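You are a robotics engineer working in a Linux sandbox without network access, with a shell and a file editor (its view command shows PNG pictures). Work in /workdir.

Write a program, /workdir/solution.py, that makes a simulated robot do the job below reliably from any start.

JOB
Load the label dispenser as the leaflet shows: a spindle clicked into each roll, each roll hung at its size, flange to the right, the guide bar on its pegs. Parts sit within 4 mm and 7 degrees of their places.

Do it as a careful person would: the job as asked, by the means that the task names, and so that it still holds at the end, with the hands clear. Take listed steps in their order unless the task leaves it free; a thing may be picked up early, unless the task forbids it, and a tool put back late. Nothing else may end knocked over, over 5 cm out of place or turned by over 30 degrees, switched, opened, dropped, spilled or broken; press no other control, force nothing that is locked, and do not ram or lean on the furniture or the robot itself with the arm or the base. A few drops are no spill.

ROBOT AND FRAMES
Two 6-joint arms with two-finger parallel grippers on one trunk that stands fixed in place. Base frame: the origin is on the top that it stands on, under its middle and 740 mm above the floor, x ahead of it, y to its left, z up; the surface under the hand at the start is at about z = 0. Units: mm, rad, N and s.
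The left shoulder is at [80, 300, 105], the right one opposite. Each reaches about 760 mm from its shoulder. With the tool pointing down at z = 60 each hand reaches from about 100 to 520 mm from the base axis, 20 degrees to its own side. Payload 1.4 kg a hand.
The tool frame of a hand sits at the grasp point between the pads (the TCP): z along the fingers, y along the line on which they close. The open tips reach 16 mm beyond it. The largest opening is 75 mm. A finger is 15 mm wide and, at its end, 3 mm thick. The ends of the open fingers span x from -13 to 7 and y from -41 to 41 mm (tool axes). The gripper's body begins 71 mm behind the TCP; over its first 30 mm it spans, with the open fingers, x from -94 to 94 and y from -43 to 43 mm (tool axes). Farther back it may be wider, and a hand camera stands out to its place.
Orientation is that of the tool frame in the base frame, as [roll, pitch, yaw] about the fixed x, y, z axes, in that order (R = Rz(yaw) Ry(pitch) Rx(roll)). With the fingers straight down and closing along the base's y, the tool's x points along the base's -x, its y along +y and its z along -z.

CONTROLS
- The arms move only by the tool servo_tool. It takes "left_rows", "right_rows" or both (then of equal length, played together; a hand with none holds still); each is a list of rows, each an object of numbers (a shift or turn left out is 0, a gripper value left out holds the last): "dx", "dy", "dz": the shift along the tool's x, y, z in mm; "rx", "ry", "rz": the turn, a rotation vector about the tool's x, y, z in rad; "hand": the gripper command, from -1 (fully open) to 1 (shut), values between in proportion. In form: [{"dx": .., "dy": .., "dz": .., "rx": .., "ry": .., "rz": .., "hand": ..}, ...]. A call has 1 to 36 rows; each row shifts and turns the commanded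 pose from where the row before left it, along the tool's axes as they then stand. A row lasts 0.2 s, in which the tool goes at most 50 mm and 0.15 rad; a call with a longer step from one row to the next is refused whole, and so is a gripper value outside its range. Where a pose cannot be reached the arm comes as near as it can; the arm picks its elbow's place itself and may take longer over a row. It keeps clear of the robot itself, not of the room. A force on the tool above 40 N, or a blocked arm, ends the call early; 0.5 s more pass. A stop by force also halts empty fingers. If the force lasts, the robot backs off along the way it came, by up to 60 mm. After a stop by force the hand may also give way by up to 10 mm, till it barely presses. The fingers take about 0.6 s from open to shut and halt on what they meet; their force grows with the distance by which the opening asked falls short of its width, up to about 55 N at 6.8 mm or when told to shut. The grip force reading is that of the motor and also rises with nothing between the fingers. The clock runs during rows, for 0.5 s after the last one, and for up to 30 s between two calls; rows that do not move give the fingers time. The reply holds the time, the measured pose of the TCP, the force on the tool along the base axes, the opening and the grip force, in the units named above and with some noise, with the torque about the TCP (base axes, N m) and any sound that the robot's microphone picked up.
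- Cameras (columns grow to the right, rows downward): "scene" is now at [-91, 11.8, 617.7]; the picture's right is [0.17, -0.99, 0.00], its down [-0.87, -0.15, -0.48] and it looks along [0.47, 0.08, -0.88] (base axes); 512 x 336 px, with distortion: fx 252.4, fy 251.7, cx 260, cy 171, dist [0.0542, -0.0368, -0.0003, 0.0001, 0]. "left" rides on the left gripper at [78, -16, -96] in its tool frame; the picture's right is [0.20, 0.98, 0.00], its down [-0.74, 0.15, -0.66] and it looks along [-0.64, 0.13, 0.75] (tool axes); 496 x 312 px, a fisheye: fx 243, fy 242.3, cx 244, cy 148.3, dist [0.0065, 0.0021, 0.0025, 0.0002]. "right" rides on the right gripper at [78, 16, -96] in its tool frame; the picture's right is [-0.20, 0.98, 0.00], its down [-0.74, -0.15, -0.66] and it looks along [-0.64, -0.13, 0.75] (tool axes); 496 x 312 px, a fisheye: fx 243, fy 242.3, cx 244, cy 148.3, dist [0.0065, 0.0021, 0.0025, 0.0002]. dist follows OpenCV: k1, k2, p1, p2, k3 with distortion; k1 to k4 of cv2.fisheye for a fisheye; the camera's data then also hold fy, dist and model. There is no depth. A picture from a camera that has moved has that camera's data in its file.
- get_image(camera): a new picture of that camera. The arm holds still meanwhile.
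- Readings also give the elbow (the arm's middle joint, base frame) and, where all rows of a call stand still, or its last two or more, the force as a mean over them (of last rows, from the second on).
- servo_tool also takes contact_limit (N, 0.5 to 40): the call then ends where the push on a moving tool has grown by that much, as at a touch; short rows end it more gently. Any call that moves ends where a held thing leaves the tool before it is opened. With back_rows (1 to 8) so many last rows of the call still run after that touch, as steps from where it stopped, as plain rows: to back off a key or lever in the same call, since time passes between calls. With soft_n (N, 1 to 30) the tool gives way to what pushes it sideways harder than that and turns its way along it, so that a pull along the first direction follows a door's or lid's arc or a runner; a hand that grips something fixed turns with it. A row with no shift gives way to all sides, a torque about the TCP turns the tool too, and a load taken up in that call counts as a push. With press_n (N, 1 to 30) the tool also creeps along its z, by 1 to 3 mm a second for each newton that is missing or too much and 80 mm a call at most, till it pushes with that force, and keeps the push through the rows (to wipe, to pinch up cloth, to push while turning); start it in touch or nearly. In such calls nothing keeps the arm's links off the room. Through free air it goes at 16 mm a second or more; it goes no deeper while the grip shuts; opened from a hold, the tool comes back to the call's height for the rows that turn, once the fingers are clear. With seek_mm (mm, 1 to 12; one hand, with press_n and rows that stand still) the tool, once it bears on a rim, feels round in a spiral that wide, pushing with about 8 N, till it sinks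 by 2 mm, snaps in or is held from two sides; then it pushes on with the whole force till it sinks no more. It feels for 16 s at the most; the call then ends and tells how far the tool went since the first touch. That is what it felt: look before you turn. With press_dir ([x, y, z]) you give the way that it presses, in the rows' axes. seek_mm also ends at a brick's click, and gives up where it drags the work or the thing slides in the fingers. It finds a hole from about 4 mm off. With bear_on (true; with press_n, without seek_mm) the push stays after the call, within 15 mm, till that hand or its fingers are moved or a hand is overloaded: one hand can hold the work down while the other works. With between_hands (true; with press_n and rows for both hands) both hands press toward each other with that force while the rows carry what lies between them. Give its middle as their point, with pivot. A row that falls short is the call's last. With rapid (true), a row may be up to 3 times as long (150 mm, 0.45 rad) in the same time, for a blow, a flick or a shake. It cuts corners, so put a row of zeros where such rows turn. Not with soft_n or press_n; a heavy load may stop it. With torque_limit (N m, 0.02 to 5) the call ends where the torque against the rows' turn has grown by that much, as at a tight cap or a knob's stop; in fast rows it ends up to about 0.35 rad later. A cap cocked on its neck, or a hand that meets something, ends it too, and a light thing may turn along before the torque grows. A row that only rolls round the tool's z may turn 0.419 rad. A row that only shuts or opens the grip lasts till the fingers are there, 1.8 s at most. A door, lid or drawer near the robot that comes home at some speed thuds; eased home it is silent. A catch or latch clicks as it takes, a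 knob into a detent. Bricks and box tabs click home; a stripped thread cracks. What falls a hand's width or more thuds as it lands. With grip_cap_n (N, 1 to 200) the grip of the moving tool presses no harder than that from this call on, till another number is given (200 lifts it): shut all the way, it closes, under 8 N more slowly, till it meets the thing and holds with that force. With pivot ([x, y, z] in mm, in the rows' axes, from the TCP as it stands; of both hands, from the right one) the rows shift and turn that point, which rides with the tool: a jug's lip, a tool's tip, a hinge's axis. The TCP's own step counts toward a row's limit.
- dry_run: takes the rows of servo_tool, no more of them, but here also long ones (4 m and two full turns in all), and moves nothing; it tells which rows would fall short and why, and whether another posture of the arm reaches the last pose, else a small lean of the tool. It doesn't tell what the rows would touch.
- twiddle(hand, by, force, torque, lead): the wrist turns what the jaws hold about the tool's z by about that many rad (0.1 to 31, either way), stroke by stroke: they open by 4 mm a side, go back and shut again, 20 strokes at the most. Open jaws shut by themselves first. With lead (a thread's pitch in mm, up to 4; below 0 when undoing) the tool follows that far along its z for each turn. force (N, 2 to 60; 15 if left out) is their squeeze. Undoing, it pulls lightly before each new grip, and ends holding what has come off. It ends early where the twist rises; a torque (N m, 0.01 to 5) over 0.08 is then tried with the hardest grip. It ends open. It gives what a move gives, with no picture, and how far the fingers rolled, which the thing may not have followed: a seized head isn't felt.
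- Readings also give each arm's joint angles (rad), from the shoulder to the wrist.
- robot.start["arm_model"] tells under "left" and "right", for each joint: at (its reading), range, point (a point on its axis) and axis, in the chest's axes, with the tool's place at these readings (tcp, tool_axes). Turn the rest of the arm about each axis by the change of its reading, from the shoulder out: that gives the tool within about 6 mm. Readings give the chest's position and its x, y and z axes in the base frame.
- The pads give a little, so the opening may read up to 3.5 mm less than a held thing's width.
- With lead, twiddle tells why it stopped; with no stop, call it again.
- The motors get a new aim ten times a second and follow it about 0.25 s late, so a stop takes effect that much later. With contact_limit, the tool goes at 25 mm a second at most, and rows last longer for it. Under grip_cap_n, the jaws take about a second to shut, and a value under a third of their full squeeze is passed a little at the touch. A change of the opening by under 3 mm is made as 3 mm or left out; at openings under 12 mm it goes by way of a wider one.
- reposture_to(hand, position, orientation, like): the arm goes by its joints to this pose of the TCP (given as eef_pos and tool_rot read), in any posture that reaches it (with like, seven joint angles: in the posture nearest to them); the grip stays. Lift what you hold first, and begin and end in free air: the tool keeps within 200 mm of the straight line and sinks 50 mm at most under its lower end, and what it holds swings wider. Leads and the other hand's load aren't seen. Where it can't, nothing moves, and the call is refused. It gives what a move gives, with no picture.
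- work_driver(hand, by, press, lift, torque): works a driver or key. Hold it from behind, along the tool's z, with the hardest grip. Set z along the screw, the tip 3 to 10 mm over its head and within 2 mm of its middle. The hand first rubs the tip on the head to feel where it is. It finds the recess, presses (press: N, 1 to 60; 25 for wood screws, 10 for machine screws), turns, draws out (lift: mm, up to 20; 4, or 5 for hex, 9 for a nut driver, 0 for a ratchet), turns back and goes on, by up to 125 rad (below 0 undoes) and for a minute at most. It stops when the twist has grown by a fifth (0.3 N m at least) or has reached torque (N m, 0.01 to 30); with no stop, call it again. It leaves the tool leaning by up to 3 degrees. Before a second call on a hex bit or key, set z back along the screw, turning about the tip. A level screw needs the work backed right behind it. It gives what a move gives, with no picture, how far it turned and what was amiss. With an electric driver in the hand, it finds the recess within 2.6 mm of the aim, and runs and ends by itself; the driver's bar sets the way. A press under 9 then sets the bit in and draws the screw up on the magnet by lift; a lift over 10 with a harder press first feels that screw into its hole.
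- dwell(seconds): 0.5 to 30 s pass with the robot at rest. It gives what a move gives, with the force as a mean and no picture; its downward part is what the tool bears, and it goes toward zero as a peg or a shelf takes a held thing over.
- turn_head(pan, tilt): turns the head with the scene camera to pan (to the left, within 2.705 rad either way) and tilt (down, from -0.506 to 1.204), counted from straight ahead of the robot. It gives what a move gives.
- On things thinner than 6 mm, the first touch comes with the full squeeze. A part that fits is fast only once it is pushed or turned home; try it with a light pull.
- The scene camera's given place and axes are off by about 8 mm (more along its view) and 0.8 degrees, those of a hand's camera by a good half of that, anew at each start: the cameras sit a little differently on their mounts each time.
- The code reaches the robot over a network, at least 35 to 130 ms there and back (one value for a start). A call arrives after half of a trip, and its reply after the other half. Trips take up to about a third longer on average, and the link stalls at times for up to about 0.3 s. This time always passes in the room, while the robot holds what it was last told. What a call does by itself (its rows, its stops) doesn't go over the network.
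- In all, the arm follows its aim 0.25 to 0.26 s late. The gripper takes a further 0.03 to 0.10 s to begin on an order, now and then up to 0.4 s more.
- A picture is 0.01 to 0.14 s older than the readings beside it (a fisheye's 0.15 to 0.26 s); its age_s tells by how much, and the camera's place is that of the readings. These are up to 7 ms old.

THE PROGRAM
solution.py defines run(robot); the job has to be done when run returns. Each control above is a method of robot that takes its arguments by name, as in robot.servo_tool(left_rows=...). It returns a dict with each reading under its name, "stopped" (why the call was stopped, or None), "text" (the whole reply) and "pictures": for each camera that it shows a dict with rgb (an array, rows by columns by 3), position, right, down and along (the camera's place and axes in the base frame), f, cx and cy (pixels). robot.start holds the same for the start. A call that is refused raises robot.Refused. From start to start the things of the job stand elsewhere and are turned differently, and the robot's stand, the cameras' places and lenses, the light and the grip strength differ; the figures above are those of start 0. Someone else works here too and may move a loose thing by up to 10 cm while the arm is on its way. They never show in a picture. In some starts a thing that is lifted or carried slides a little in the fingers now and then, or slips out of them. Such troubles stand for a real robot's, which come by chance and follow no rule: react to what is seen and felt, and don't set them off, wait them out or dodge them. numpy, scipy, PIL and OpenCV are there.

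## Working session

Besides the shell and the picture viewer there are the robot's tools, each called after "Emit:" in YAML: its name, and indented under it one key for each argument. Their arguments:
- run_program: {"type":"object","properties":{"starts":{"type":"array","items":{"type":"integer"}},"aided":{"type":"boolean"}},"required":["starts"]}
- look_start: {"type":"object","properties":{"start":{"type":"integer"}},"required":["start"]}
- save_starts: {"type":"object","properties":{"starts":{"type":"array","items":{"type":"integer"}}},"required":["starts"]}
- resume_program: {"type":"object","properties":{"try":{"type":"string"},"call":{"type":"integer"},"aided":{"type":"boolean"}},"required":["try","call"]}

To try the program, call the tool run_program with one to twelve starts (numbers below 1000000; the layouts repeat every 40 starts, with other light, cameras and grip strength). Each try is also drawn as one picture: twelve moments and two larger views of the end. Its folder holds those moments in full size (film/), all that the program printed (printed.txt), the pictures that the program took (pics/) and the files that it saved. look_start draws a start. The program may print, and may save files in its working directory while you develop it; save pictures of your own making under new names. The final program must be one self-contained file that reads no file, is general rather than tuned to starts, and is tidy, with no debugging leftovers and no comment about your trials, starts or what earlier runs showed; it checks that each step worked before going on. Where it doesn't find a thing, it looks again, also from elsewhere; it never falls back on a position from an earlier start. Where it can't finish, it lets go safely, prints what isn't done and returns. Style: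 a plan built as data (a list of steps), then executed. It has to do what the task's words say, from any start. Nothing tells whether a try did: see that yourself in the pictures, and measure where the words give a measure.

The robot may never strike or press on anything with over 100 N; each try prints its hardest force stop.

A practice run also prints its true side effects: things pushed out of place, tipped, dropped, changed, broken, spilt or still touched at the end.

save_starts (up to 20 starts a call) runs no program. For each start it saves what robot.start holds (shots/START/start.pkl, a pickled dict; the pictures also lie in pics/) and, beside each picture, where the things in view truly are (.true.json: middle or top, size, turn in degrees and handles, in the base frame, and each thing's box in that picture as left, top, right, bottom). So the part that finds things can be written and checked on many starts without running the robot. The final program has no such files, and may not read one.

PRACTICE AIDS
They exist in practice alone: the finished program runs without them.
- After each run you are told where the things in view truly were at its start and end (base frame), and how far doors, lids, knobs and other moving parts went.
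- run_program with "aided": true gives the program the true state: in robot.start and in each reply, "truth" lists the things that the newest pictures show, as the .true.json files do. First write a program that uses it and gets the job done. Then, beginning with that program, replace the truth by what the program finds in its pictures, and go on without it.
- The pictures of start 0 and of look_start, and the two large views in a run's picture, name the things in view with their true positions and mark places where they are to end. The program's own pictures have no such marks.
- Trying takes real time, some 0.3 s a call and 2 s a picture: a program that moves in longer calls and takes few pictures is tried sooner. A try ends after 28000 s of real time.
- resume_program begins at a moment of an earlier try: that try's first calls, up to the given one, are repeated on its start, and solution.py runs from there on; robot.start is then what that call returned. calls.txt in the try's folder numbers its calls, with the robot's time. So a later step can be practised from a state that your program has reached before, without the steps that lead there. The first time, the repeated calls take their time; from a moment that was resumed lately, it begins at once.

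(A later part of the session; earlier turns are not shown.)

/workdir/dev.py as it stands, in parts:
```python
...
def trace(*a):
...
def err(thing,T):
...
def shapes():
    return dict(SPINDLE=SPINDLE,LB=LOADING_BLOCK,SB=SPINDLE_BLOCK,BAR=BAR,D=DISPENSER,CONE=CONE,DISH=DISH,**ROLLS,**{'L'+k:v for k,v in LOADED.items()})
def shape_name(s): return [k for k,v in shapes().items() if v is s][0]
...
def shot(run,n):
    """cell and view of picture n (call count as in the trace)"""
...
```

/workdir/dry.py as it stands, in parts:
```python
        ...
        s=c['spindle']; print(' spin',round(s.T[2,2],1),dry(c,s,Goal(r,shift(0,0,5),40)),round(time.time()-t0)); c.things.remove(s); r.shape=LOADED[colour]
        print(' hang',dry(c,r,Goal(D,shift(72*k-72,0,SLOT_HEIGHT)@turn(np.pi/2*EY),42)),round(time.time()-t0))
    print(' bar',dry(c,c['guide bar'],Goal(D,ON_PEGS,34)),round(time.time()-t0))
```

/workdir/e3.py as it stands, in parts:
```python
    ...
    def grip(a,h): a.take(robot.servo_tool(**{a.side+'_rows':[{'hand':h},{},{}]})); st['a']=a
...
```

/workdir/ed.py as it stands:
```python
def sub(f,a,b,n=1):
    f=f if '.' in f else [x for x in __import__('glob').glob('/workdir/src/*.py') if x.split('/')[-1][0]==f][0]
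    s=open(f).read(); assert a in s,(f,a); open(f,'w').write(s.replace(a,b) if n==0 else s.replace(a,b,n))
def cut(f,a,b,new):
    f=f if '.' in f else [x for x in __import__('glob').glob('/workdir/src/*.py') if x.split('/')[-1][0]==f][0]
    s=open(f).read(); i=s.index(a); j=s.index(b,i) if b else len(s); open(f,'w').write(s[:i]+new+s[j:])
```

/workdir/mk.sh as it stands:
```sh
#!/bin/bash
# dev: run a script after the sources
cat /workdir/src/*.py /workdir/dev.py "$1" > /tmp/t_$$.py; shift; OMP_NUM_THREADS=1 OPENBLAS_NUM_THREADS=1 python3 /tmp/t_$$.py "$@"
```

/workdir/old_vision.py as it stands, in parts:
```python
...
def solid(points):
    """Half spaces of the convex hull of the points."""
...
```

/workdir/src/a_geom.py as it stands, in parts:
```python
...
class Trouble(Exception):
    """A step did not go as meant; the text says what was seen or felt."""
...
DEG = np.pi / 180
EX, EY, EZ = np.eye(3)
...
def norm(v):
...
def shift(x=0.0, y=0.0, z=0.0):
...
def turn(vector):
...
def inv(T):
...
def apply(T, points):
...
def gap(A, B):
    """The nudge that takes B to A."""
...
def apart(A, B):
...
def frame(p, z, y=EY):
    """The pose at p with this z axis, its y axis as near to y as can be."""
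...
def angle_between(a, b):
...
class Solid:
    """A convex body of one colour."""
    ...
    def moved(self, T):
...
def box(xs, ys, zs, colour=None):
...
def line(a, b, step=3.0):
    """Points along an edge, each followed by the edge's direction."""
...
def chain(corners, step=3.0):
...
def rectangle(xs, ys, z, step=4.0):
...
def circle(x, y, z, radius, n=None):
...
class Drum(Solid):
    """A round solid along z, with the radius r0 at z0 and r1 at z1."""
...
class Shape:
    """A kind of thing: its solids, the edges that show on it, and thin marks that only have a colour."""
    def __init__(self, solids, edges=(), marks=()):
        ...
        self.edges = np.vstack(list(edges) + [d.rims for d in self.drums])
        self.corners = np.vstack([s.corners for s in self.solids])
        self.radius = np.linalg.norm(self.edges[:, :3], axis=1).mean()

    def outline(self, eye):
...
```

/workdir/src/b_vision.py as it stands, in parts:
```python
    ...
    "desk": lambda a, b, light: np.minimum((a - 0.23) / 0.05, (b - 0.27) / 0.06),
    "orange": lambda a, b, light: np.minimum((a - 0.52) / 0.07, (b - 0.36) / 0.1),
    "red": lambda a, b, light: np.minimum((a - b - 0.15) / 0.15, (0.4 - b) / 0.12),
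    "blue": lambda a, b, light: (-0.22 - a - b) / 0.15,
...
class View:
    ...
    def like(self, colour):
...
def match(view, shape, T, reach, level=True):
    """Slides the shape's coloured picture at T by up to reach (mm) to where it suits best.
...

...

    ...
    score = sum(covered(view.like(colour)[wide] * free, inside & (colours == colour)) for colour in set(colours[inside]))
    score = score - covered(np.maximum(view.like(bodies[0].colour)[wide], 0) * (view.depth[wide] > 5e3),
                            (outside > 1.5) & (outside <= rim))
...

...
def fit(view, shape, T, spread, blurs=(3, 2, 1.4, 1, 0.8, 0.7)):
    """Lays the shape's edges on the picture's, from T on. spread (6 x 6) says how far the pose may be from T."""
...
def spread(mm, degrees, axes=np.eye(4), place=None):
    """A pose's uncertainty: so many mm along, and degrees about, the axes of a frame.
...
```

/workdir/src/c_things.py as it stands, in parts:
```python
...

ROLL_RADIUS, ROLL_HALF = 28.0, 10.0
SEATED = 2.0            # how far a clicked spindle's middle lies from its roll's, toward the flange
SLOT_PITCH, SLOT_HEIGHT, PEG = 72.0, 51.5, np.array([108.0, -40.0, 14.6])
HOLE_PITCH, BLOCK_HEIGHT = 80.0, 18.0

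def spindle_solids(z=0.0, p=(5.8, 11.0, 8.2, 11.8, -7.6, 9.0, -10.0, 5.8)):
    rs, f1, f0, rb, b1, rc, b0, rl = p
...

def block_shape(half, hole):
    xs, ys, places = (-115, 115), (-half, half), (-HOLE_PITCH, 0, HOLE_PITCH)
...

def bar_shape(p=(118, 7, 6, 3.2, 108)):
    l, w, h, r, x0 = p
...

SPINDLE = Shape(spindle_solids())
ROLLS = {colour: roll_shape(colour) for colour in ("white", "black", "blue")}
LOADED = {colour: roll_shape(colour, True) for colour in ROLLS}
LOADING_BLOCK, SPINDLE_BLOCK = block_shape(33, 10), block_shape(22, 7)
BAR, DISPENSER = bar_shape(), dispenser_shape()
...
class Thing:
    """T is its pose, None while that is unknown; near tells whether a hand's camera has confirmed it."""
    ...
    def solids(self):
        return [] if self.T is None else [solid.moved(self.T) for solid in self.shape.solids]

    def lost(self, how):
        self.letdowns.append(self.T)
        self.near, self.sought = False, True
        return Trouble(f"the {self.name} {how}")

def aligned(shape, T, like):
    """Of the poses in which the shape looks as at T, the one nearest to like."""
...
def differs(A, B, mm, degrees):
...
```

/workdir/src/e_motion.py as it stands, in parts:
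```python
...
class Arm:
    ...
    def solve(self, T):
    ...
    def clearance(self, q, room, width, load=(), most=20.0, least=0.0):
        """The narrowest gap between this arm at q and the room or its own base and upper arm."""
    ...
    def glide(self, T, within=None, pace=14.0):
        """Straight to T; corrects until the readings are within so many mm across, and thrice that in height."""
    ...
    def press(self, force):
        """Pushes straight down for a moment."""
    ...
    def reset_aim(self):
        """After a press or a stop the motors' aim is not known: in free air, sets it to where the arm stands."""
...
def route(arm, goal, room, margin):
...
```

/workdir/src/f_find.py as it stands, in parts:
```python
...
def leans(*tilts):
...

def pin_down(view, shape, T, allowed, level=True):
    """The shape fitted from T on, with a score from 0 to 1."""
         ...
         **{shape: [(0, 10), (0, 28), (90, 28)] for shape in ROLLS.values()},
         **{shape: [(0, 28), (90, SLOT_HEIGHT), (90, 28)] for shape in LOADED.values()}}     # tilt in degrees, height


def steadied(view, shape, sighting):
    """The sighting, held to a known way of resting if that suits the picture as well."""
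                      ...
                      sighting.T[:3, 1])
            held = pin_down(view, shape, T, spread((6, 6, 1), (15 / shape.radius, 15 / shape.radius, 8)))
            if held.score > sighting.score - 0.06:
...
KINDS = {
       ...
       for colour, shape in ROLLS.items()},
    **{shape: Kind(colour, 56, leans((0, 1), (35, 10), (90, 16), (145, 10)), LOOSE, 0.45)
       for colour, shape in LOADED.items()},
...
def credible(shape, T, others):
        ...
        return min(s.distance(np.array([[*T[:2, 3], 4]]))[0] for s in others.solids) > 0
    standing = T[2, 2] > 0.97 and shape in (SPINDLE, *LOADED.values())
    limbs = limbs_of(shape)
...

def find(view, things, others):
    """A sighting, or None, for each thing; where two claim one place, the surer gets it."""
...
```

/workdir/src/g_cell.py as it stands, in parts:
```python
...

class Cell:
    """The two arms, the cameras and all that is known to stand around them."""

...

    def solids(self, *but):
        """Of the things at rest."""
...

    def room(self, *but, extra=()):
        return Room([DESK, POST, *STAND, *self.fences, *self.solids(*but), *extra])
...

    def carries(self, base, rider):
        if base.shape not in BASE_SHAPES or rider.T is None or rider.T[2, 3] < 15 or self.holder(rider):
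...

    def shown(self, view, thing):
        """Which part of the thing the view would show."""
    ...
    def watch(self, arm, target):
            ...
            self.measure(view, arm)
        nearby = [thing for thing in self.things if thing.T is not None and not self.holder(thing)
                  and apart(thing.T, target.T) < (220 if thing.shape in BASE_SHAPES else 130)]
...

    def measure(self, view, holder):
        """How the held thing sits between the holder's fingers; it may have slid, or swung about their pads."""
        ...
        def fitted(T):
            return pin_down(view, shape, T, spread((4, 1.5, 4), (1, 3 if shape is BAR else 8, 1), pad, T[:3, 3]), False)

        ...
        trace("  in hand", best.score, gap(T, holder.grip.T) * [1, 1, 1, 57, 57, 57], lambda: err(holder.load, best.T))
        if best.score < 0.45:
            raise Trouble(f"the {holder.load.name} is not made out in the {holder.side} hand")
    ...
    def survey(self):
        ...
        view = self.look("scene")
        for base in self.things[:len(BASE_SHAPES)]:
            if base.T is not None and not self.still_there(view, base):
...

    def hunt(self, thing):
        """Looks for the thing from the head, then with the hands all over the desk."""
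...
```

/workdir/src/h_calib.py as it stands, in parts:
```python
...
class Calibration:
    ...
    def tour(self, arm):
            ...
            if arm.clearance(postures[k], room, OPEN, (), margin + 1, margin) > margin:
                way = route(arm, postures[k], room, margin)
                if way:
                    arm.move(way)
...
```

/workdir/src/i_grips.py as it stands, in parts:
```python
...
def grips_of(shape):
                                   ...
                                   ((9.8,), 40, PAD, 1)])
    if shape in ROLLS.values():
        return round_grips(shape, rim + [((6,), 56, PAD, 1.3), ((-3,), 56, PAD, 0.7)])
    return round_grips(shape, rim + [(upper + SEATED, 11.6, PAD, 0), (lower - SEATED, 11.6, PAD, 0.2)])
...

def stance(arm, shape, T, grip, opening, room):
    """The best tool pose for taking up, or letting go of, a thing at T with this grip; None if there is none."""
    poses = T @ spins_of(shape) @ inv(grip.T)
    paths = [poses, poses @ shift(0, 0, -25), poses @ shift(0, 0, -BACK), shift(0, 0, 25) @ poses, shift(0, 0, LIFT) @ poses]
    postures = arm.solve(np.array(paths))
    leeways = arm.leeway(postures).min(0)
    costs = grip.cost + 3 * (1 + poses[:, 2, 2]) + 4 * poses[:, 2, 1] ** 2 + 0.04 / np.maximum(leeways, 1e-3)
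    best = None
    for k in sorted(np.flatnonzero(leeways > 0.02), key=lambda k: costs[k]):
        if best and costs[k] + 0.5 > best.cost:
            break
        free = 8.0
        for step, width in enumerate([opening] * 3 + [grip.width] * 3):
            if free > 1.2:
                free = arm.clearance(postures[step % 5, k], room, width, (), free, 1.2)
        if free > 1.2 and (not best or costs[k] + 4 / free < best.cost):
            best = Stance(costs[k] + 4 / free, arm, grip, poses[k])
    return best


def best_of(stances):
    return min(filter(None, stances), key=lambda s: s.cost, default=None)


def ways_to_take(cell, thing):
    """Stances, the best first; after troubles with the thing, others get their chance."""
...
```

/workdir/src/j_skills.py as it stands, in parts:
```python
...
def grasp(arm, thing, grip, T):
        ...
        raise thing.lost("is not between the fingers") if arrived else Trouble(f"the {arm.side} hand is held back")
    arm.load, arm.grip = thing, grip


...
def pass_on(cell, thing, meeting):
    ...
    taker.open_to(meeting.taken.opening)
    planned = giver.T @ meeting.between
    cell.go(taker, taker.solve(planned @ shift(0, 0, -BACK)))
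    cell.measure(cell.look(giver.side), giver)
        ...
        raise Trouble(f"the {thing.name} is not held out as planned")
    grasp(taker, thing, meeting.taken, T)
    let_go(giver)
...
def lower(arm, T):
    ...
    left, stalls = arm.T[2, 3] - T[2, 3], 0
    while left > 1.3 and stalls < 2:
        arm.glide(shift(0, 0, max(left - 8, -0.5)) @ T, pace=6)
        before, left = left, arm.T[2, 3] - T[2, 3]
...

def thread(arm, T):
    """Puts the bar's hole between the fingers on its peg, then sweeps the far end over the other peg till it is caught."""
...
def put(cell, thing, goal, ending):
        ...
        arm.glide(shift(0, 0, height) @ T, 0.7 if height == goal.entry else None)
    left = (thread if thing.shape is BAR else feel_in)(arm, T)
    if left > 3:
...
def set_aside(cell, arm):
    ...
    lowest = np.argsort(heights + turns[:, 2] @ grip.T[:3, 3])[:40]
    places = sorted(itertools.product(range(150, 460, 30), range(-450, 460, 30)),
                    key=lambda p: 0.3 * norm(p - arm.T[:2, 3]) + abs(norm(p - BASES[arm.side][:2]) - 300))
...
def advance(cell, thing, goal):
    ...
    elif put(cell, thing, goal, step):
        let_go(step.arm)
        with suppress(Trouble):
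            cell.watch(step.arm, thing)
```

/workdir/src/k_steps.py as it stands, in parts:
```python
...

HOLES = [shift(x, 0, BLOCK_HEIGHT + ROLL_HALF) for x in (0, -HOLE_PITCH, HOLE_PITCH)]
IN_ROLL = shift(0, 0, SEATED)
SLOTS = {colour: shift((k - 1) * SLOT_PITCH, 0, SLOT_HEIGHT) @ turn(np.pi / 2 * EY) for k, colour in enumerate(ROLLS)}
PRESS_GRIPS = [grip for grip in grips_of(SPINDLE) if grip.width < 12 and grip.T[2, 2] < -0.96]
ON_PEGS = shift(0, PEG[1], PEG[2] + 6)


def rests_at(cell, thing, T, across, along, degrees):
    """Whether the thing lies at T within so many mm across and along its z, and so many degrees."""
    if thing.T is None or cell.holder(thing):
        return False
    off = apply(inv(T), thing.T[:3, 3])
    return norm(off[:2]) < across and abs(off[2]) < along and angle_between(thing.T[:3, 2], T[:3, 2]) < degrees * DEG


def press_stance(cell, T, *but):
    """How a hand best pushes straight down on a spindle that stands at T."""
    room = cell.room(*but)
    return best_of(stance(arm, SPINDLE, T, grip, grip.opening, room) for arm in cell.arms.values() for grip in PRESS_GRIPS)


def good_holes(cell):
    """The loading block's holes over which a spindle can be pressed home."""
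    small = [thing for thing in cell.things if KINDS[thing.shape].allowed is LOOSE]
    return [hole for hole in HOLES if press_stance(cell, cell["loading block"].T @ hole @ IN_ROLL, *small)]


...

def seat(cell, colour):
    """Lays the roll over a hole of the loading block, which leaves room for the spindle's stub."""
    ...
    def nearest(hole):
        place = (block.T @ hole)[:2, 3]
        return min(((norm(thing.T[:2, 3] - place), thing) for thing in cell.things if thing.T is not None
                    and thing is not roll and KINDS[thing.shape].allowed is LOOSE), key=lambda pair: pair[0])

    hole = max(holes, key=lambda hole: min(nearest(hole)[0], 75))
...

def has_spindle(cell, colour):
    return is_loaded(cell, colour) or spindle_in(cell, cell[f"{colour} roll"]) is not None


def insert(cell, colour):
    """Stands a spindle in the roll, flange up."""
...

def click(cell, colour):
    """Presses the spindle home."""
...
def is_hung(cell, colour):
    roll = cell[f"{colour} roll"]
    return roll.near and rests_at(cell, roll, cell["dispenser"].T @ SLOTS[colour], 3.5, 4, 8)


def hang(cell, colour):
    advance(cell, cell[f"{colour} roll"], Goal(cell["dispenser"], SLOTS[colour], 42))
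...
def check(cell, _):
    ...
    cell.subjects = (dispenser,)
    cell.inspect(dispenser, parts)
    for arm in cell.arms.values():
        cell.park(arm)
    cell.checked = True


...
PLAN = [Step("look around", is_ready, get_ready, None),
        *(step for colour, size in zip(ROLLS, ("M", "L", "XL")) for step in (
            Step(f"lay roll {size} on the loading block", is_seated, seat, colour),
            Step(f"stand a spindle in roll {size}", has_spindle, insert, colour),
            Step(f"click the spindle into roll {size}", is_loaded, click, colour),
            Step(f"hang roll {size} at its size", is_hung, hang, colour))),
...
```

```bash
cd /workdir && cat > t0.py <<'E'
from ed import *
sub('b','''np.minimum((a - 0.52) / 0.07, (b - 0.36) / 0.1),''','''np.minimum((a - np.minimum(0.52, 0.25 + 0.42 * b)) / 0.06, (b - a / 3) / 0.08),''')
sub('b','''np.minimum((a - b - 0.15) / 0.15, (0.4 - b) / 0.12),''','''np.minimum((a - np.maximum(1.5 * b, 0) - 0.12) / 0.15, (0.4 - b) / 0.12),''')
# shapes
cut('c','def spindle_solids','def block_shape','''def spindle_solids(z=0.0):
    """Upper stub, flange, lower stub, barrel and the barrel's chamfer."""
    return [Drum(r0, z0 + z, r1, z1 + z, "orange") for r0, z0, r1, z1 in (
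        (5.8, 11, 5.8, 25.5), (20, 8.2, 20, 11), (5.8, -25.5, 5.8, -10), (11.8, -7.6, 11.8, 8.2), (9, -10, 11.8, -7.6))]


def roll_shape(colour, spindle=()):
    rings = [circle(0, 0, z, r) for z in (-ROLL_HALF, ROLL_HALF) for r in (14, 12)]
    core = Drum(14, -ROLL_HALF - 0.1, 14, ROLL_HALF + 0.1, "card")
    return Shape([Drum(ROLL_RADIUS, -ROLL_HALF, ROLL_RADIUS, ROLL_HALF, colour), *spindle[:3]], rings, [core])


''')
cut('c','def bar_shape','SPINDLE = Shape','''def bar_shape():
    xs, ys, zs = (-118, 118), (-7, 7), (-BAR_HALF, BAR_HALF)
    return Shape([box(xs, ys, zs, "red")],
                 [rectangle(xs, ys, z) for z in zs] + [circle(x, 0, z, 3.2) for x in (-PEG[0], PEG[0]) for z in zs]
                 + [line((x, y, zs[0]), (x, y, zs[1])) for x in xs for y in ys])


def dispenser_shape():
    """Origin under the middle slot; x runs from M to XL, y from the labels to the back."""
    plate, label = ((-125, 125), (-70, 45)), (-70, -50.6)
    half = [(28, PLATE), (16, 63), (9.2, 63), (6.4, 57.5), (6.4, 45.6)]       # of a wall: from its foot into its notch
    profile = half + [(-y, z) for y, z in half[::-1]]
    solids, marks = [box(*plate, (0, PLATE), "grey")], []
    edges = [rectangle(*plate, z, 6) for z in (0, PLATE)]
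    for slot, colour in zip((-SLOT_PITCH, 0, SLOT_PITCH), SIZES):
        edges.append(rectangle((slot - 20, slot + 20), label, PLATE))
        marks.append(box((slot - 20, slot + 20), label, (1, PLATE + 0.1), colour))
        for side in (-1, 1):
            xs = slot + side * 13.5, slot + side * 18.5
            edges += [chain([(x, y, z) for y, z in profile], 4) for x in xs]
            edges += [line((xs[0], y, z), (xs[1], y, z), 5) for y, z in profile[1:-1]]
            solids += [Solid([(x, s * y, z) for x in xs for y, z in half + [(6.4, PLATE)]], "grey") for s in (-1, 1)]
            solids.append(box(xs, (-8, 8), (PLATE, half[-1][1]), "grey"))
    for x in (-PEG[0], PEG[0]):
        solids += [Drum(7.5, PLATE, 7.5, PEG[2], "grey", x, PEG[1]), Drum(2.8, PEG[2], 2.8, 33, "grey", x, PEG[1])]
    return Shape(solids, edges, marks)


''')
sub('c','''ROLL_RADIUS, ROLL_HALF = 28.0, 10.0
''','''SIZES = {"white": "M", "black": "L", "blue": "XL"}
ROLL_RADIUS, ROLL_HALF, BAR_HALF, PLATE = 28.0, 10.0, 6.0, 10.5
''')
sub('c','''ROLLS = {colour: roll_shape(colour) for colour in ("white", "black", "blue")}
LOADED = {colour: roll_shape(colour, True) for colour in ROLLS}
''','''ROLLS = {colour: roll_shape(colour) for colour in SIZES}
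TOPPED = {colour: roll_shape(colour, spindle_solids(SEATED + 1)) for colour in SIZES}      # the spindle stands loose
LOADED = {colour: roll_shape(colour, spindle_solids(SEATED)) for colour in SIZES}
''')
sub('c','''    def lost(self, how):''','''    def guises(self):
        """The shapes in which it may turn up: a spindle that has not clicked may drop into a roll, or out of it."""
        pair = ROLLS.get(self.shape.colour), TOPPED.get(self.shape.colour)
        return pair if self.shape in pair else (self.shape,)

    def lost(self, how):''')
sub('a','''        self.corners = np.vstack([s.corners for s in self.solids])
''','''        self.corners = np.vstack([s.corners for s in self.solids])
        self.colour, self.colours = self.solids[0].colour, {s.colour for s in self.solids}
''')
sub('b','view.like(bodies[0].colour)','view.like(shape.colour)')
# finding
cut('f','def pin_down','RESTS =','''def pin_down(view, shape, T, allowed, level=True, known=False):
    """The shape fitted from T on, with a score from 0 to 1. For a thing already known its colour counts less."""
    blurs = (3, 2, 1.4, 1, 0.8, 0.7) if apart(T, view.T) < 400 else (1.5, 1, 0.8, 0.7)
    found = fit(view, shape, T, allowed, blurs)
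    share = max(match(view, shape, found.T, 0, level)[1], 0)
    return Sighting(float(np.sqrt((share + 0.3 * known * (1 - share)) * found.support)), found.T, found.seen)


''')
sub('f','''         **{shape: [(0, 28), (90, SLOT_HEIGHT), (90, 28)] for shape in LOADED.values()}} ''','''         **{shape: [(0, 28), (90, SLOT_HEIGHT), (90, 28)] for shape in (*TOPPED.values(), *LOADED.values())}} ''')
sub('f','def steadied(view, shape, sighting):','def steadied(view, shape, sighting, known):')
sub('f','''spread((6, 6, 1), (15 / shape.radius, 15 / shape.radius, 8)))''','''spread((6, 6, 1), (15 / shape.radius, 15 / shape.radius, 8)), known=known)''')
sub('f','''    **{shape: Kind(colour, 56, leans((0, 1), (35, 10)''','''    **{shape: Kind(colour, 56, leans((0, 1)), LOOSE, 0.45) for colour, shape in TOPPED.items()},
    **{shape: Kind(colour, 56, leans((0, 1), (35, 10)''')
sub('f','''shape in (SPINDLE, *LOADED.values())''','''"orange" in shape.colours''')
cut('f','def find(view, things, others):',None,'')
cut('g','    def solids(self, *but):','    def room(','''    def lying(self, *but):
        """The things at rest whose place is known."""
        return [thing for thing in self.things if thing.T is not None and thing not in but and not self.holder(thing)]

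    def solids(self, *but):
        return [solid for thing in self.lying(*but) for solid in thing.solids()]

''')
sub('c','''        return [] if self.T is None else [solid.moved(self.T) for solid in self.shape.solids]''','''        return [solid.moved(self.T) for solid in self.shape.solids]''')
cut('g','    def carries(self, base, rider):','    def shown(self','''    def carries(self, base, T):
        """Whether what is at T stands over the base."""
        if base.shape not in BASE_SHAPES or base.T is None or T[2, 3] < 15:
            return False
        place, corners = apply(inv(base.T), T[:3, 3])[:2], base.shape.corners[:, :2]
        return ((corners.min(0) < place) & (place < corners.max(0))).all()

    def settle(self, thing, T):
        """Notes a new pose; what rests on the thing goes along."""
        T = aligned(thing.shape, T, thing.T)
        for rider in [rider for rider in self.lying() if self.carries(thing, rider.T)]:
            rider.T, rider.near = T @ inv(thing.T) @ rider.T, rider.near and apart(T, thing.T) < 9
        level = KINDS[thing.shape].allowed is LOOSE and T[2, 2] > np.cos(5 * DEG)
        thing.T = frame(T[:3, 3], EZ, T[:3, 1]) if level else T

    def tally(self):
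        """A spindle that stands in a roll counts as a part of it; each bare roll has one other spindle somewhere."""
        spindles = [thing for thing in self.things if thing.shape is SPINDLE]
        for roll, spindle in itertools.product(self.lying(), spindles):
            if roll.shape in ROLLS.values() and rests_at(self, spindle, roll.T @ shift(0, 0, SEATED), 7, 7, 15):
                roll.shape, spindle.T = TOPPED[roll.shape.colour], None
        wanted = sum(thing.shape in ROLLS.values() for thing in self.things)
        spindles.sort(key=lambda spindle: (not self.holder(spindle), spindle.T is None, not spindle.near))
        self.things = [thing for thing in self.things if thing not in spindles[wanted:]]
        self.things += [Thing("spindle", SPINDLE) for _ in range(wanted - len(spindles))]

    def is_double(self, thing, shape, T):
        """Whether what shows at T is known as another thing."""
        return any(apart(other.T, T) < 20 and other.shape.colours & shape.colours for other in self.lying(thing))

    def find(self, view, things):
        """Gives each thing the best sighting of its kind; where two claim one place, the surer gets it."""
        view, others, claims = self.unhidden(view, *things), self.supports(*things), []
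        for shape in dict.fromkeys(shape for thing in things for shape in thing.guises()):
            kind, letdowns = KINDS[shape], [T for thing in things if shape in thing.guises() for T in thing.letdowns]
            for place in spots(view, kind.colour, kind.size, 20):
                score, T, _ = find_at(view, shape, place, 0.55 * kind.size, others)
                if shape.colour == "white" and self.carries(self["dispenser"], T):      # whose walls look much alike
                    score -= 0.15 if shape in LOADED.values() else 0.4
                if score > kind.least:
                    merit = score + 0.15 * (shape in TOPPED.values()) - 0.1 * sum(apart(T, old) < 50 for old in letdowns)
                    claims.append((merit, shape, T))
        found = []
        for _, shape, T in sorted(claims, key=lambda claim: -claim[0]):
            thing = next((thing for thing in things if thing not in found and shape in thing.guises()), None)
            if thing and all(apart(T, other.T) > 27 for other in found) and not self.is_double(thing, shape, T):
                thing.shape, thing.T = shape, T
                found.append(thing)

    def search(self, view, things):
        """Looks for these things all over the view, save against the robot and the fences, whose colours mislead."""
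        plain = copy.copy(view)
        plain.depth = view.depth * (view.depth > 5e3)
        flat = [[thing] for thing in things if thing.shape in (*BASE_SHAPES, BAR)]
        small = [thing for thing in things if [thing] not in flat]
        for thing in things:
            thing.T, thing.near, thing.sought = None, False, False
        for group in flat + [small] * bool(small) + [group for group in flat if small]:
            self.find(plain, group)
        for thing in small:
            if thing.T is not None:
                self.sight(view, thing)
        self.tally()

    def sight(self, view, thing, least=0.0):
        """Measures a resting thing near its known place; tells whether it was made out there."""
        shape, kind, start = thing.shape, KINDS[thing.shape], thing.T
        view, known = self.unhidden(view, thing), thing.near and kind.allowed is LOOSE
        if kind.allowed is FLAT:
            start = resting(shape, start[:, 3], frame(start[:3, 3], EZ, start[:3, 1])[:3, :3])
        starts = [start, match(view, shape, start, 14)[2]]
        best = max((pin_down(view, shape, T, kind.allowed, known=known) for T in starts), key=lambda s: s.score)
        if best.score < 0.5 or not thing.near:
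            rival = find_at(view, shape, start[:3, 3], 30, self.supports(thing))
            best = rival if rival.score > best.score + 0.15 * thing.near else best
        best = steadied(view, shape, best, known)
        if thing.near and kind.allowed is not FLAT:
            kept = pin_down(view, shape, start, spread(1.5, 30 / shape.radius), known=known)
            best = kept if kept.score > best.score - 0.04 else best
        seen = best.score > max(kind.least, least) and not self.is_double(thing, shape, best.T)
        if seen:
            self.settle(thing, best.T)
            thing.near = apart(view.T, best.T) < 330 and best.score > kind.least + 0.1 * (not thing.near)
        trace(*[] if 'cone' in thing.name else ["  sight"], thing.name, best.score, best.T[:3, 3], round(angle_between(best.T[:3, 2], EZ) / DEG), lambda: err(thing, best.T))
        return seen

''')
cut('g','        nearby = [thing for thing in self.things','    def measure(','''        for thing in self.lying():
            if thing is target:
                if not self.sight(view, thing):
                    raise thing.lost("is not where it was")
            elif apart(thing.T, target.T) < (220 if thing.shape in BASE_SHAPES else 130):
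                if self.vanished(view, thing) or (not thing.near and self.shown(view, thing) > 0.6):
                    self.sight(view, thing, 0.5)
                elif self.carries(thing, target.T) and self.shown(view, thing) > 0.4:
                    self.sight(view, thing, 0.6)
        return view

''')
sub('g','''spread((4, 1.5, 4), (1, 3 if shape is BAR else 8, 1), pad, T[:3, 3]), False)''','''spread((4, 1.5, 4), (1, 3 if shape is BAR else 8, 1), pad, T[:3, 3]), False, True)''')
cut('g','        for base in self.things[:len(BASE_SHAPES)]:','    def hunt(','''        for base in self.lying():
            if base.shape in BASE_SHAPES:
                old, near = base.T, base.near
                self.search(view, [base])
                new, base.T, base.near = base.T, old, near
                if new is not None and differs(aligned(base.shape, new, old), old, 9, 4):
                    self.settle(base, new)
                    base.near = False
        gone = [thing for thing in self.things if not self.holder(thing) and (
            thing.T is None or not (thing.shape in BASE_SHAPES or self.still_there(view, thing)))]
        if any(len(thing.guises()) > 1 for thing in gone):
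            gone += [thing for thing in self.lying(*gone) if thing.shape is SPINDLE and not thing.near]
        self.search(view, gone)

    def still_there(self, view, thing):
        old, near = thing.T, thing.near
        if thing.sought:
            return False
        if self.shown(view, thing) < 0.5 or (near and self.carries(self["dispenser"], old)):
            return near or not thing.failures
        seen = self.sight(view, thing)
        if seen and near and apart(old, thing.T) < 9:
            thing.T, thing.near = old, True
        return seen

''')
cut('k','def rests_at','def press_stance','')
sub('g','''class Cell:
''','''def rests_at(cell, thing, T, across, along, degrees):
    """Whether the thing lies at T within so many mm across and along its z, and so many degrees."""
    if thing.T is None or cell.holder(thing):
        return False
    off = apply(inv(T), thing.T[:3, 3])
    return norm(off[:2]) < across and abs(off[2]) < along and angle_between(thing.T[:3, 2], T[:3, 2]) < degrees * DEG


class Cell:
''')
sub('h','''                way = route(arm, postures[k], room, margin)
''','''                way = route(arm, postures[k], room, margin) or route(arm, postures[k], room, 0.65 * margin)
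''')
# grips
sub('i','''    if shape in ROLLS.values():
        return round_grips''','''    if shape in TOPPED.values():        # to press on the spindle
        return [grip for grip in round_grips(shape, [(upper + SEATED + 1, 11.6, PAD, 0)]) if grip.T[2, 2] < -0.96]
    if shape in ROLLS.values():
        return round_grips''')
cut('i','def stance(','def best_of','''def stance(arm, shape, T, grip, opening, room):
    """The best tool pose for taking up, or letting go of, a thing at T with this grip; None if there is none.

    A grip yet to be taken needs some room to spare, as it never turns out quite as planned."""
    least_leeway, least_free = (-0.005, 0.0) if grip is arm.grip else (0.02, 1.2)
    poses = T @ spins_of(shape) @ inv(grip.T)
    paths = [poses, poses @ shift(0, 0, -25), poses @ shift(0, 0, -BACK), shift(0, 0, 25) @ poses, shift(0, 0, LIFT) @ poses]
    postures = arm.solve(np.array(paths))
    leeways = arm.leeway(postures).min(0)
    costs = grip.cost + 3 * (1 + poses[:, 2, 2]) + 4 * poses[:, 2, 1] ** 2 + 0.04 / np.maximum(leeways, 0.018)
    best = None
    for k in sorted(np.flatnonzero(leeways > least_leeway), key=lambda k: costs[k]):
        if best and costs[k] + 0.5 > best.cost:
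            break
        free = 8.0
        for step, width in enumerate([opening] * 3 + [grip.width] * 3):
            if free > least_free:
                free = arm.clearance(postures[step % 5, k], room, width, (), free, least_free)
        cost = costs[k] + 4 / max(free, 1.1)
        if free > least_free and (not best or cost < best.cost):
            best = Stance(cost, arm, grip, poses[k])
    return best


''')
sub('j','''    arm.load, arm.grip = thing, grip
''','''    arm.load, arm.grip = thing, copy.copy(grip)
''')
# passing
cut('j','''    planned = giver.T @ meeting.between
''','''    grasp(taker, thing, meeting.taken, T)''','''    planned, held = giver.T @ meeting.between, giver.grip.T
    cell.go(taker, taker.solve(planned @ shift(0, 0, -BACK)))
    cell.measure(cell.look(giver.side), giver)
    if differs(giver.grip.T, held, 7, 8):
        return
    view, start = cell.unhidden(cell.look(taker.side), thing), giver.T @ giver.grip.T
    seen = max((pin_down(view, thing.shape, T, spread(3, 1.5), False, True)
                for T in (start, match(view, thing.shape, start, 10, False)[2])), key=lambda s: s.score)
    T = aligned(thing.shape, seen.T, planned @ meeting.taken.T) @ inv(meeting.taken.T)
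    trace("  pass", seen.score, gap(seen.T, start) * [1, 1, 1, 57, 57, 57], gap(T, planned) * [1, 1, 1, 57, 57, 57])
    if seen.score < 0.48 or differs(T, planned, 15, 12):
        raise Trouble(f"the {thing.name} is not held out as planned")
''')
sub('g','if best.score < 0.45:','if best.score < 0.48:')
sub('j','''def thread(arm, T):''','''def slot_in(arm, T):
    """Lowers a roll between its walls, then with its plain face close by one of them, so that the flange passes the other."""
    axis = (T @ arm.grip.T)[:3, 2]
    for height, aside in ((33, 1.0), (31, -1.7), (20, -1.7), (0, 0)):
        way = pose(None, height * EZ + aside * axis) @ T
        left = lower(arm, way)
        if left > 3:
            return left + height
    return left


def thread(arm, T):''')
sub('j','''    left = (thread if thing.shape is BAR else feel_in)(arm, T)''','''    left = (thread if thing.shape is BAR else slot_in if thing.shape in LOADED.values() else feel_in)(arm, T)''')
sub('j','''    while left > 1.3 and stalls < 2:
''','''    while left > 1.3 and stalls < 2:
''')
sub('j','''        let_go(step.arm)
        with suppress(Trouble):
            cell.watch(step.arm, thing)''','''        let_go(step.arm)
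        cell.tally()
        cell.subjects = (thing if thing in cell.things else goal.base,)
        cell.watch(step.arm, *cell.subjects)''')
sub('j','''    places = sorted(itertools''','''    places = sorted(itertools''')
# steps
cut('k','HOLES = [','def seat(','''HOLES = [shift(x, 0, BLOCK_HEIGHT + ROLL_HALF) for x in (0, -HOLE_PITCH, HOLE_PITCH)]
IN_ROLL = shift(0, 0, SEATED)
SLOTS = {colour: shift((k - 1) * SLOT_PITCH - 1.5, 0, SLOT_HEIGHT) @ turn(np.pi / 2 * EY) for k, colour in enumerate(SIZES)}
ON_PEGS = shift(0, PEG[1], PEG[2] + BAR_HALF)


def press_stance(cell, T, *but):
    """How a hand best pushes straight down on the spindle of a roll that lies at T."""
    shape, room = TOPPED["white"], cell.room(*but)
    return best_of(stance(arm, shape, T, grip, grip.opening, room) for arm in cell.arms.values() for grip in grips_of(shape))


def good_holes(cell):
    """The loading block's holes over which a spindle can be pressed home."""
    small = [thing for thing in cell.things if KINDS[thing.shape].allowed is LOOSE]
    return [hole for hole in HOLES if press_stance(cell, cell["loading block"].T @ hole, *small)]


def is_seated(cell, colour):
    block, roll = cell["loading block"], cell[f"{colour} roll"]
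    leeway = 8 if any(arm.load for arm in cell.arms.values()) else 3.5
    return has_spindle(cell, colour) or (block.near and roll.near and any(
        rests_at(cell, roll, block.T @ hole, leeway, 6, 8) for hole in good_holes(cell)))


''')
sub('k','''for thing in cell.things if thing.T is not None
                    and thing is not roll and KINDS''','''for thing in cell.lying(roll)
                    if KINDS''')
sub('k','''key=lambda pair: pair[0])
''','''key=lambda pair: pair[0], default=(75, None))
''')
cut('k','def has_spindle','def insert','''def has_spindle(cell, colour):
    return cell[f"{colour} roll"].shape is not ROLLS[colour]


''')
cut('k','def click(','def hang(','''def is_clicked(cell, colour):
    return cell[f"{colour} roll"].shape is LOADED[colour]


def click(cell, colour):
    """Presses the spindle home; where that cannot be done, takes it out again."""
    block, roll = cell["loading block"], cell[f"{colour} roll"]
    empty_hands(cell)
    cell.subjects = (roll,)
    if cell.confirm(block, roll):
        return
    step = press_stance(cell, roll.T, roll)
    if not step or not any(rests_at(cell, roll, block.T @ hole, 9, 7, 10) for hole in HOLES):
        return take_apart(cell, roll)
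    if not take(cell, roll, step):
        return
    arm = step.arm
    for force in (18, 30, 30):
        if roll.shape is TOPPED[colour]:
            arm.press(force)
            roll.shape = LOADED[colour] if any(word in arm.heard for word in ("snap", "click")) else roll.shape
            trace("  press", force, apply(inv(roll.T), arm.T[:3, 3]), arm.force)
    let_go(arm)
    arm.reset_aim()
    if roll.shape is TOPPED[colour]:
        raise Trouble("the spindle does not click")


def take_apart(cell, roll):
    spindle = Thing("spindle", SPINDLE, roll.T @ IN_ROLL @ shift(0, 0, 1))
    roll.shape, spindle.near = ROLLS[roll.shape.colour], True
    cell.things.append(spindle)
    clear_away(cell, spindle)


def is_hung(cell, colour):
    """This low and this straight between its walls, a roll can only hang with both stubs in their notches."""
    roll = cell[f"{colour} roll"]
    return roll.near and rests_at(cell, roll, cell["dispenser"].T @ SLOTS[colour], 6.5, 6, 14)


''')
sub('k','''        *(step for colour, size in zip(ROLLS, ("M", "L", "XL")) for step in (''','''        *(step for colour, size in SIZES.items() for step in (''')
sub('k','is_loaded, click, colour','is_clicked, click, colour')
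sub('dev.py',"**{'L'+k:v for k,v in LOADED.items()})","**{'L'+k:v for k,v in LOADED.items()},**{'T'+k:v for k,v in TOPPED.items()})")
sub('dry.py','shift(72*k-72,0,SLOT_HEIGHT)@turn(np.pi/2*EY)','SLOTS[colour]')
E
python3 t0.py && grep -n "is_loaded\|spindle_in\|carries(\|PRESS_GRIPS\|find(" src/*.py | cut -c1-140; sed -n '/^def lower/,/^def feel_in/p' src/j_skills.py
```

```text
src/g_cell.py:135:    def carries(self, base, T):
src/g_cell.py:145:        for rider in [rider for rider in self.lying() if self.carries(thing, rider.T)]:
src/g_cell.py:165:    def find(self, view, things):
src/g_cell.py:172:                if shape.colour == "white" and self.carries(self["dispenser"], T):      # whose walls look much alike
src/g_cell.py:193:            self.find(plain, group)
src/g_cell.py:242:                elif self.carries(thing, target.T) and self.shown(view, thing) > 0.4:
src/g_cell.py:288:        if self.shown(view, thing) < 0.5 or (near and self.carries(self["dispenser"], old)):
def lower(arm, T):
    """Down to T in short steps; gives the height that is left where the thing meets something first."""
    left, stalls = arm.T[2, 3] - T[2, 3], 0
    while left > 1.3 and stalls < 2:
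        arm.glide(shift(0, 0, max(left - 8, -0.5)) @ T, pace=6)
        before, left = left, arm.T[2, 3] - T[2, 3]
        stalls = stalls + 1 if before - left < 0.25 * min(before, 8) else 0
        trace("   lower", gap(arm.T, T)[:3], arm.force)
    return left


def feel_in(arm, T):
```

```bash
cd /workdir && cat > t0.py <<'E'
from ed import *
cut('j','def slot_in','def thread','''def slot_in(arm, T):
    """Lowers a roll between its walls, then with its plain face close by one of them, so that the flange passes the other."""
    axis, above = (T @ arm.grip.T)[:3, 2], None
    for height, aside in ((33, 1.0), (20, -1.7), (0, 0)):
        if above:
            arm.glide(pose(None, above * EZ + aside * axis) @ T, pace=6)
        left, above = lower(arm, pose(None, height * EZ + aside * axis) @ T), height
        if left > 3:
            break
    return left + height


''')
sub('c','''        self.near, self.sought = False, True
''','''        self.near, self.sought = False, not self.near
''')
sub('j','''        cell.watch(step.arm, *cell.subjects)''','''        with suppress(Trouble):
            cell.watch(step.arm, *cell.subjects)''')
sub('g','''        if thing.sought:
            return False
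        if self.shown(view, thing) < 0.5 or (near and self.carries(self["dispenser"], old)):
''','''        if thing.sought or self.carries(self["dispenser"], old):
            return not thing.sought
        if self.shown(view, thing) < 0.5:
''')
sub('g','''            for place in spots(view, kind.colour, kind.size, 20):
                score, T, _ = find_at(view, shape, place, 0.55 * kind.size, others)
''','''            sightings = [find_at(view, shape, place, 0.55 * kind.size, others) for place in spots(view, kind.colour, kind.size, 20)]
            sightings += [pin_down(view, shape, T, kind.allowed, known=True) for T in letdowns if shape in LOADED.values()]
            for score, T, _ in sightings:
''')
sub('k','''    cell.inspect(dispenser, parts)
''','''    cell.inspect(dispenser, parts)
    for part in parts:
        cell.subjects = (part,)
        cell.confirm(part)
''')
E
python3 t0.py && cat > t1.py <<'E'
# fresh search on saved head pictures
sys.path.insert(0,'/workdir')
from tab import things as alltruth
for run,n in (('023_start5',61),('023_start1',None),('023_start7',141),('023_start8',389),('023_start5',105),('023_start10',455),('022_start1',81),('023_start9',None),('023_start6',None)):
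    if n is None: n=int([l for l in open(f'runs/{run}/trace.txt') if 'sight white' in l][0].split()[2][1:-1])
    c,v=shot(run,n); t0=time.time(); D=c['dispenser']
    hung=[t for t in c.things if t.shape in LOADED.values()]
    c.things=[D]+[Thing(*e) for e in INVENTORY[1:]]
    for h in hung: c[h.name].shape=h.shape
    c.tally()
    print('==',run,n); c.search(v,c.things[1:]); print([(shape_name(t.shape),None) for t in c.things if t.T is None],[shape_name(t.shape) for t in c.things[4:7]],round(time.time()-t0,1))
E
./mk.sh t1.py | cut -c1-110
```

```text
== 023_start5 61
[0s c0 p0]   sight white roll 0.86 [271.71 243.9   27.99] 0 
[0s c0 p0]   sight black roll 0.61 [371.01  68.     9.89] 0 
[0s c0 p0]   sight blue roll 0.74 [156.74 273.24  20.17] 27 
[0s c0 p0]   sight spindle 0.77 [ 307.17 -268.05   18.98] 107 
[0s c0 p0]   sight spindle 0.62 [ 336.86 -199.49   28.  ] 0 
[0s c0 p0]   sight spindle 0.56 [ 258.13 -199.99   27.99] 0 
[('DISH', None)] ['white', 'black', 'blue'] 6.9
== 023_start1 64
[0s c0 p0]   sight white roll 0.83 [367.42 400.74  10.  ] 0 
[0s c0 p0]   sight black roll 0.76 [384.76 286.7   27.96] 0 
[0s c0 p0]   sight blue roll 0.64 [243.05 336.83  27.34] 57 
[0s c0 p0]   sight spindle 0.73 [ 224.53 -106.6    27.97] 0 
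[0s c0 p0]   sight spindle 0.7 [ 376.83 -143.66   27.94] 0 
[0s c0 p0]   sight spindle 0.68 [ 300.88 -124.43   27.97] 0 
[] ['white', 'black', 'blue'] 5.7
== 023_start7 141
[0s c0 p0]   sight white roll 0.71 [334.45 262.89  27.95] 0 
[0s c0 p0]   sight black roll 0.76 [278.11 245.11  27.99] 0 
[0s c0 p0]   sight blue roll 0.71 [177.02 254.09  27.9 ] 0 
[0s c0 p0]   sight spindle 0.76 [ 149.95 -183.71   27.99] 0 
[0s c0 p0]   sight spindle 0.68 [ 228.52 -168.77   27.99] 0 
[] ['Twhite', 'black', 'blue'] 5.5
== 023_start8 389
[0s c0 p0]   sight black roll 0.66 [326.11  52.37  27.93] 90 
[0s c0 p0]   sight spindle 0.59 [340.45 246.2   27.93] 0 
[('Lwhite', None), ('blue', None)] ['Lwhite', 'Lblack', 'blue'] 6.4
== 023_start5 105
[0s c0 p0]   sight white roll 0.72 [270.86 242.8   28.01] 0 
[0s c0 p0]   sight black roll 0.61 [370.91  67.94   9.89] 0 
[0s c0 p0]   sight blue roll 0.74 [156.71 273.52  20.31] 28 
[0s c0 p0]   sight spindle 0.78 [ 310.   -268.36   14.61] 66 
[0s c0 p0]   sight spindle 0.54 [ 258.07 -199.72   28.  ] 0 
[('CONE', None), ('DISH', None)] ['Twhite', 'black', 'blue'] 6.3
== 023_start10 455
[0s c0 p0]   sight black roll 0.71 [337.77 -85.74  27.59] 99 
[0s c0 p0]   sight blue roll 0.68 [ 336.21 -157.     28.01] 90 
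[('Lwhite', None)] ['Lwhite', 'Lblack', 'Lblue'] 5.7
== 022_start1 81
[0s c0 p0]   sight white roll 0.83 [365.56 401.06  10.01] 0 
[0s c0 p0]   sight black roll 0.75 [383.67 287.14  27.97] 0 
[0s c0 p0]   sight blue roll 0.67 [241.62 337.77  27.03] 57 
[0s c0 p0]   sight spindle 0.71 [ 378.17 -145.08   27.97] 0 
[0s c0 p0]   sight spindle 0.72 [ 224.63 -107.64   28.01] 0 
[0s c0 p0]   sight spindle 0.68 [ 301.55 -125.75   28.  ] 0 
[] ['white', 'black', 'blue'] 5.6
== 023_start9 64
[0s c0 p0]   sight white roll 0.87 [273.55 219.39  28.03] 0 
[0s c0 p0]   sight black roll 0.77 [416.36 214.09  17.74] 27 
[0s c0 p0]   sight blue roll 0.68 [236.59 326.1    9.96] 0 
[0s c0 p0]   sight spindle 0.81 [243.68  -6.75  14.61] 67 
[0s c0 p0]   sight spindle 0.72 [ 372.11 -161.66   27.99] 0 
[0s c0 p0]   sight spindle 0.68 [ 291.72 -167.57   27.99] 0 
[] ['white', 'black', 'blue'] 5.6
== 023_start6 63
[0s c0 p0]   sight white roll 0.86 [334.32 318.49  27.98] 0 
[0s c0 p0]   sight black roll 0.71 [406.38 164.84  15.03] 22 
[0s c0 p0]   sight blue roll 0.69 [242.04 312.25  27.97] 0 
[0s c0 p0]   sight spindle 0.81 [ 200.79 -234.18   14.58] 67 
[0s c0 p0]   sight spindle 0.79 [398.81  39.84  14.66] 67 
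[0s c0 p0]   sight spindle 0.78 [ 369.79 -228.15   14.62] 67 
[] ['white', 'black', 'blue'] 6.2
```

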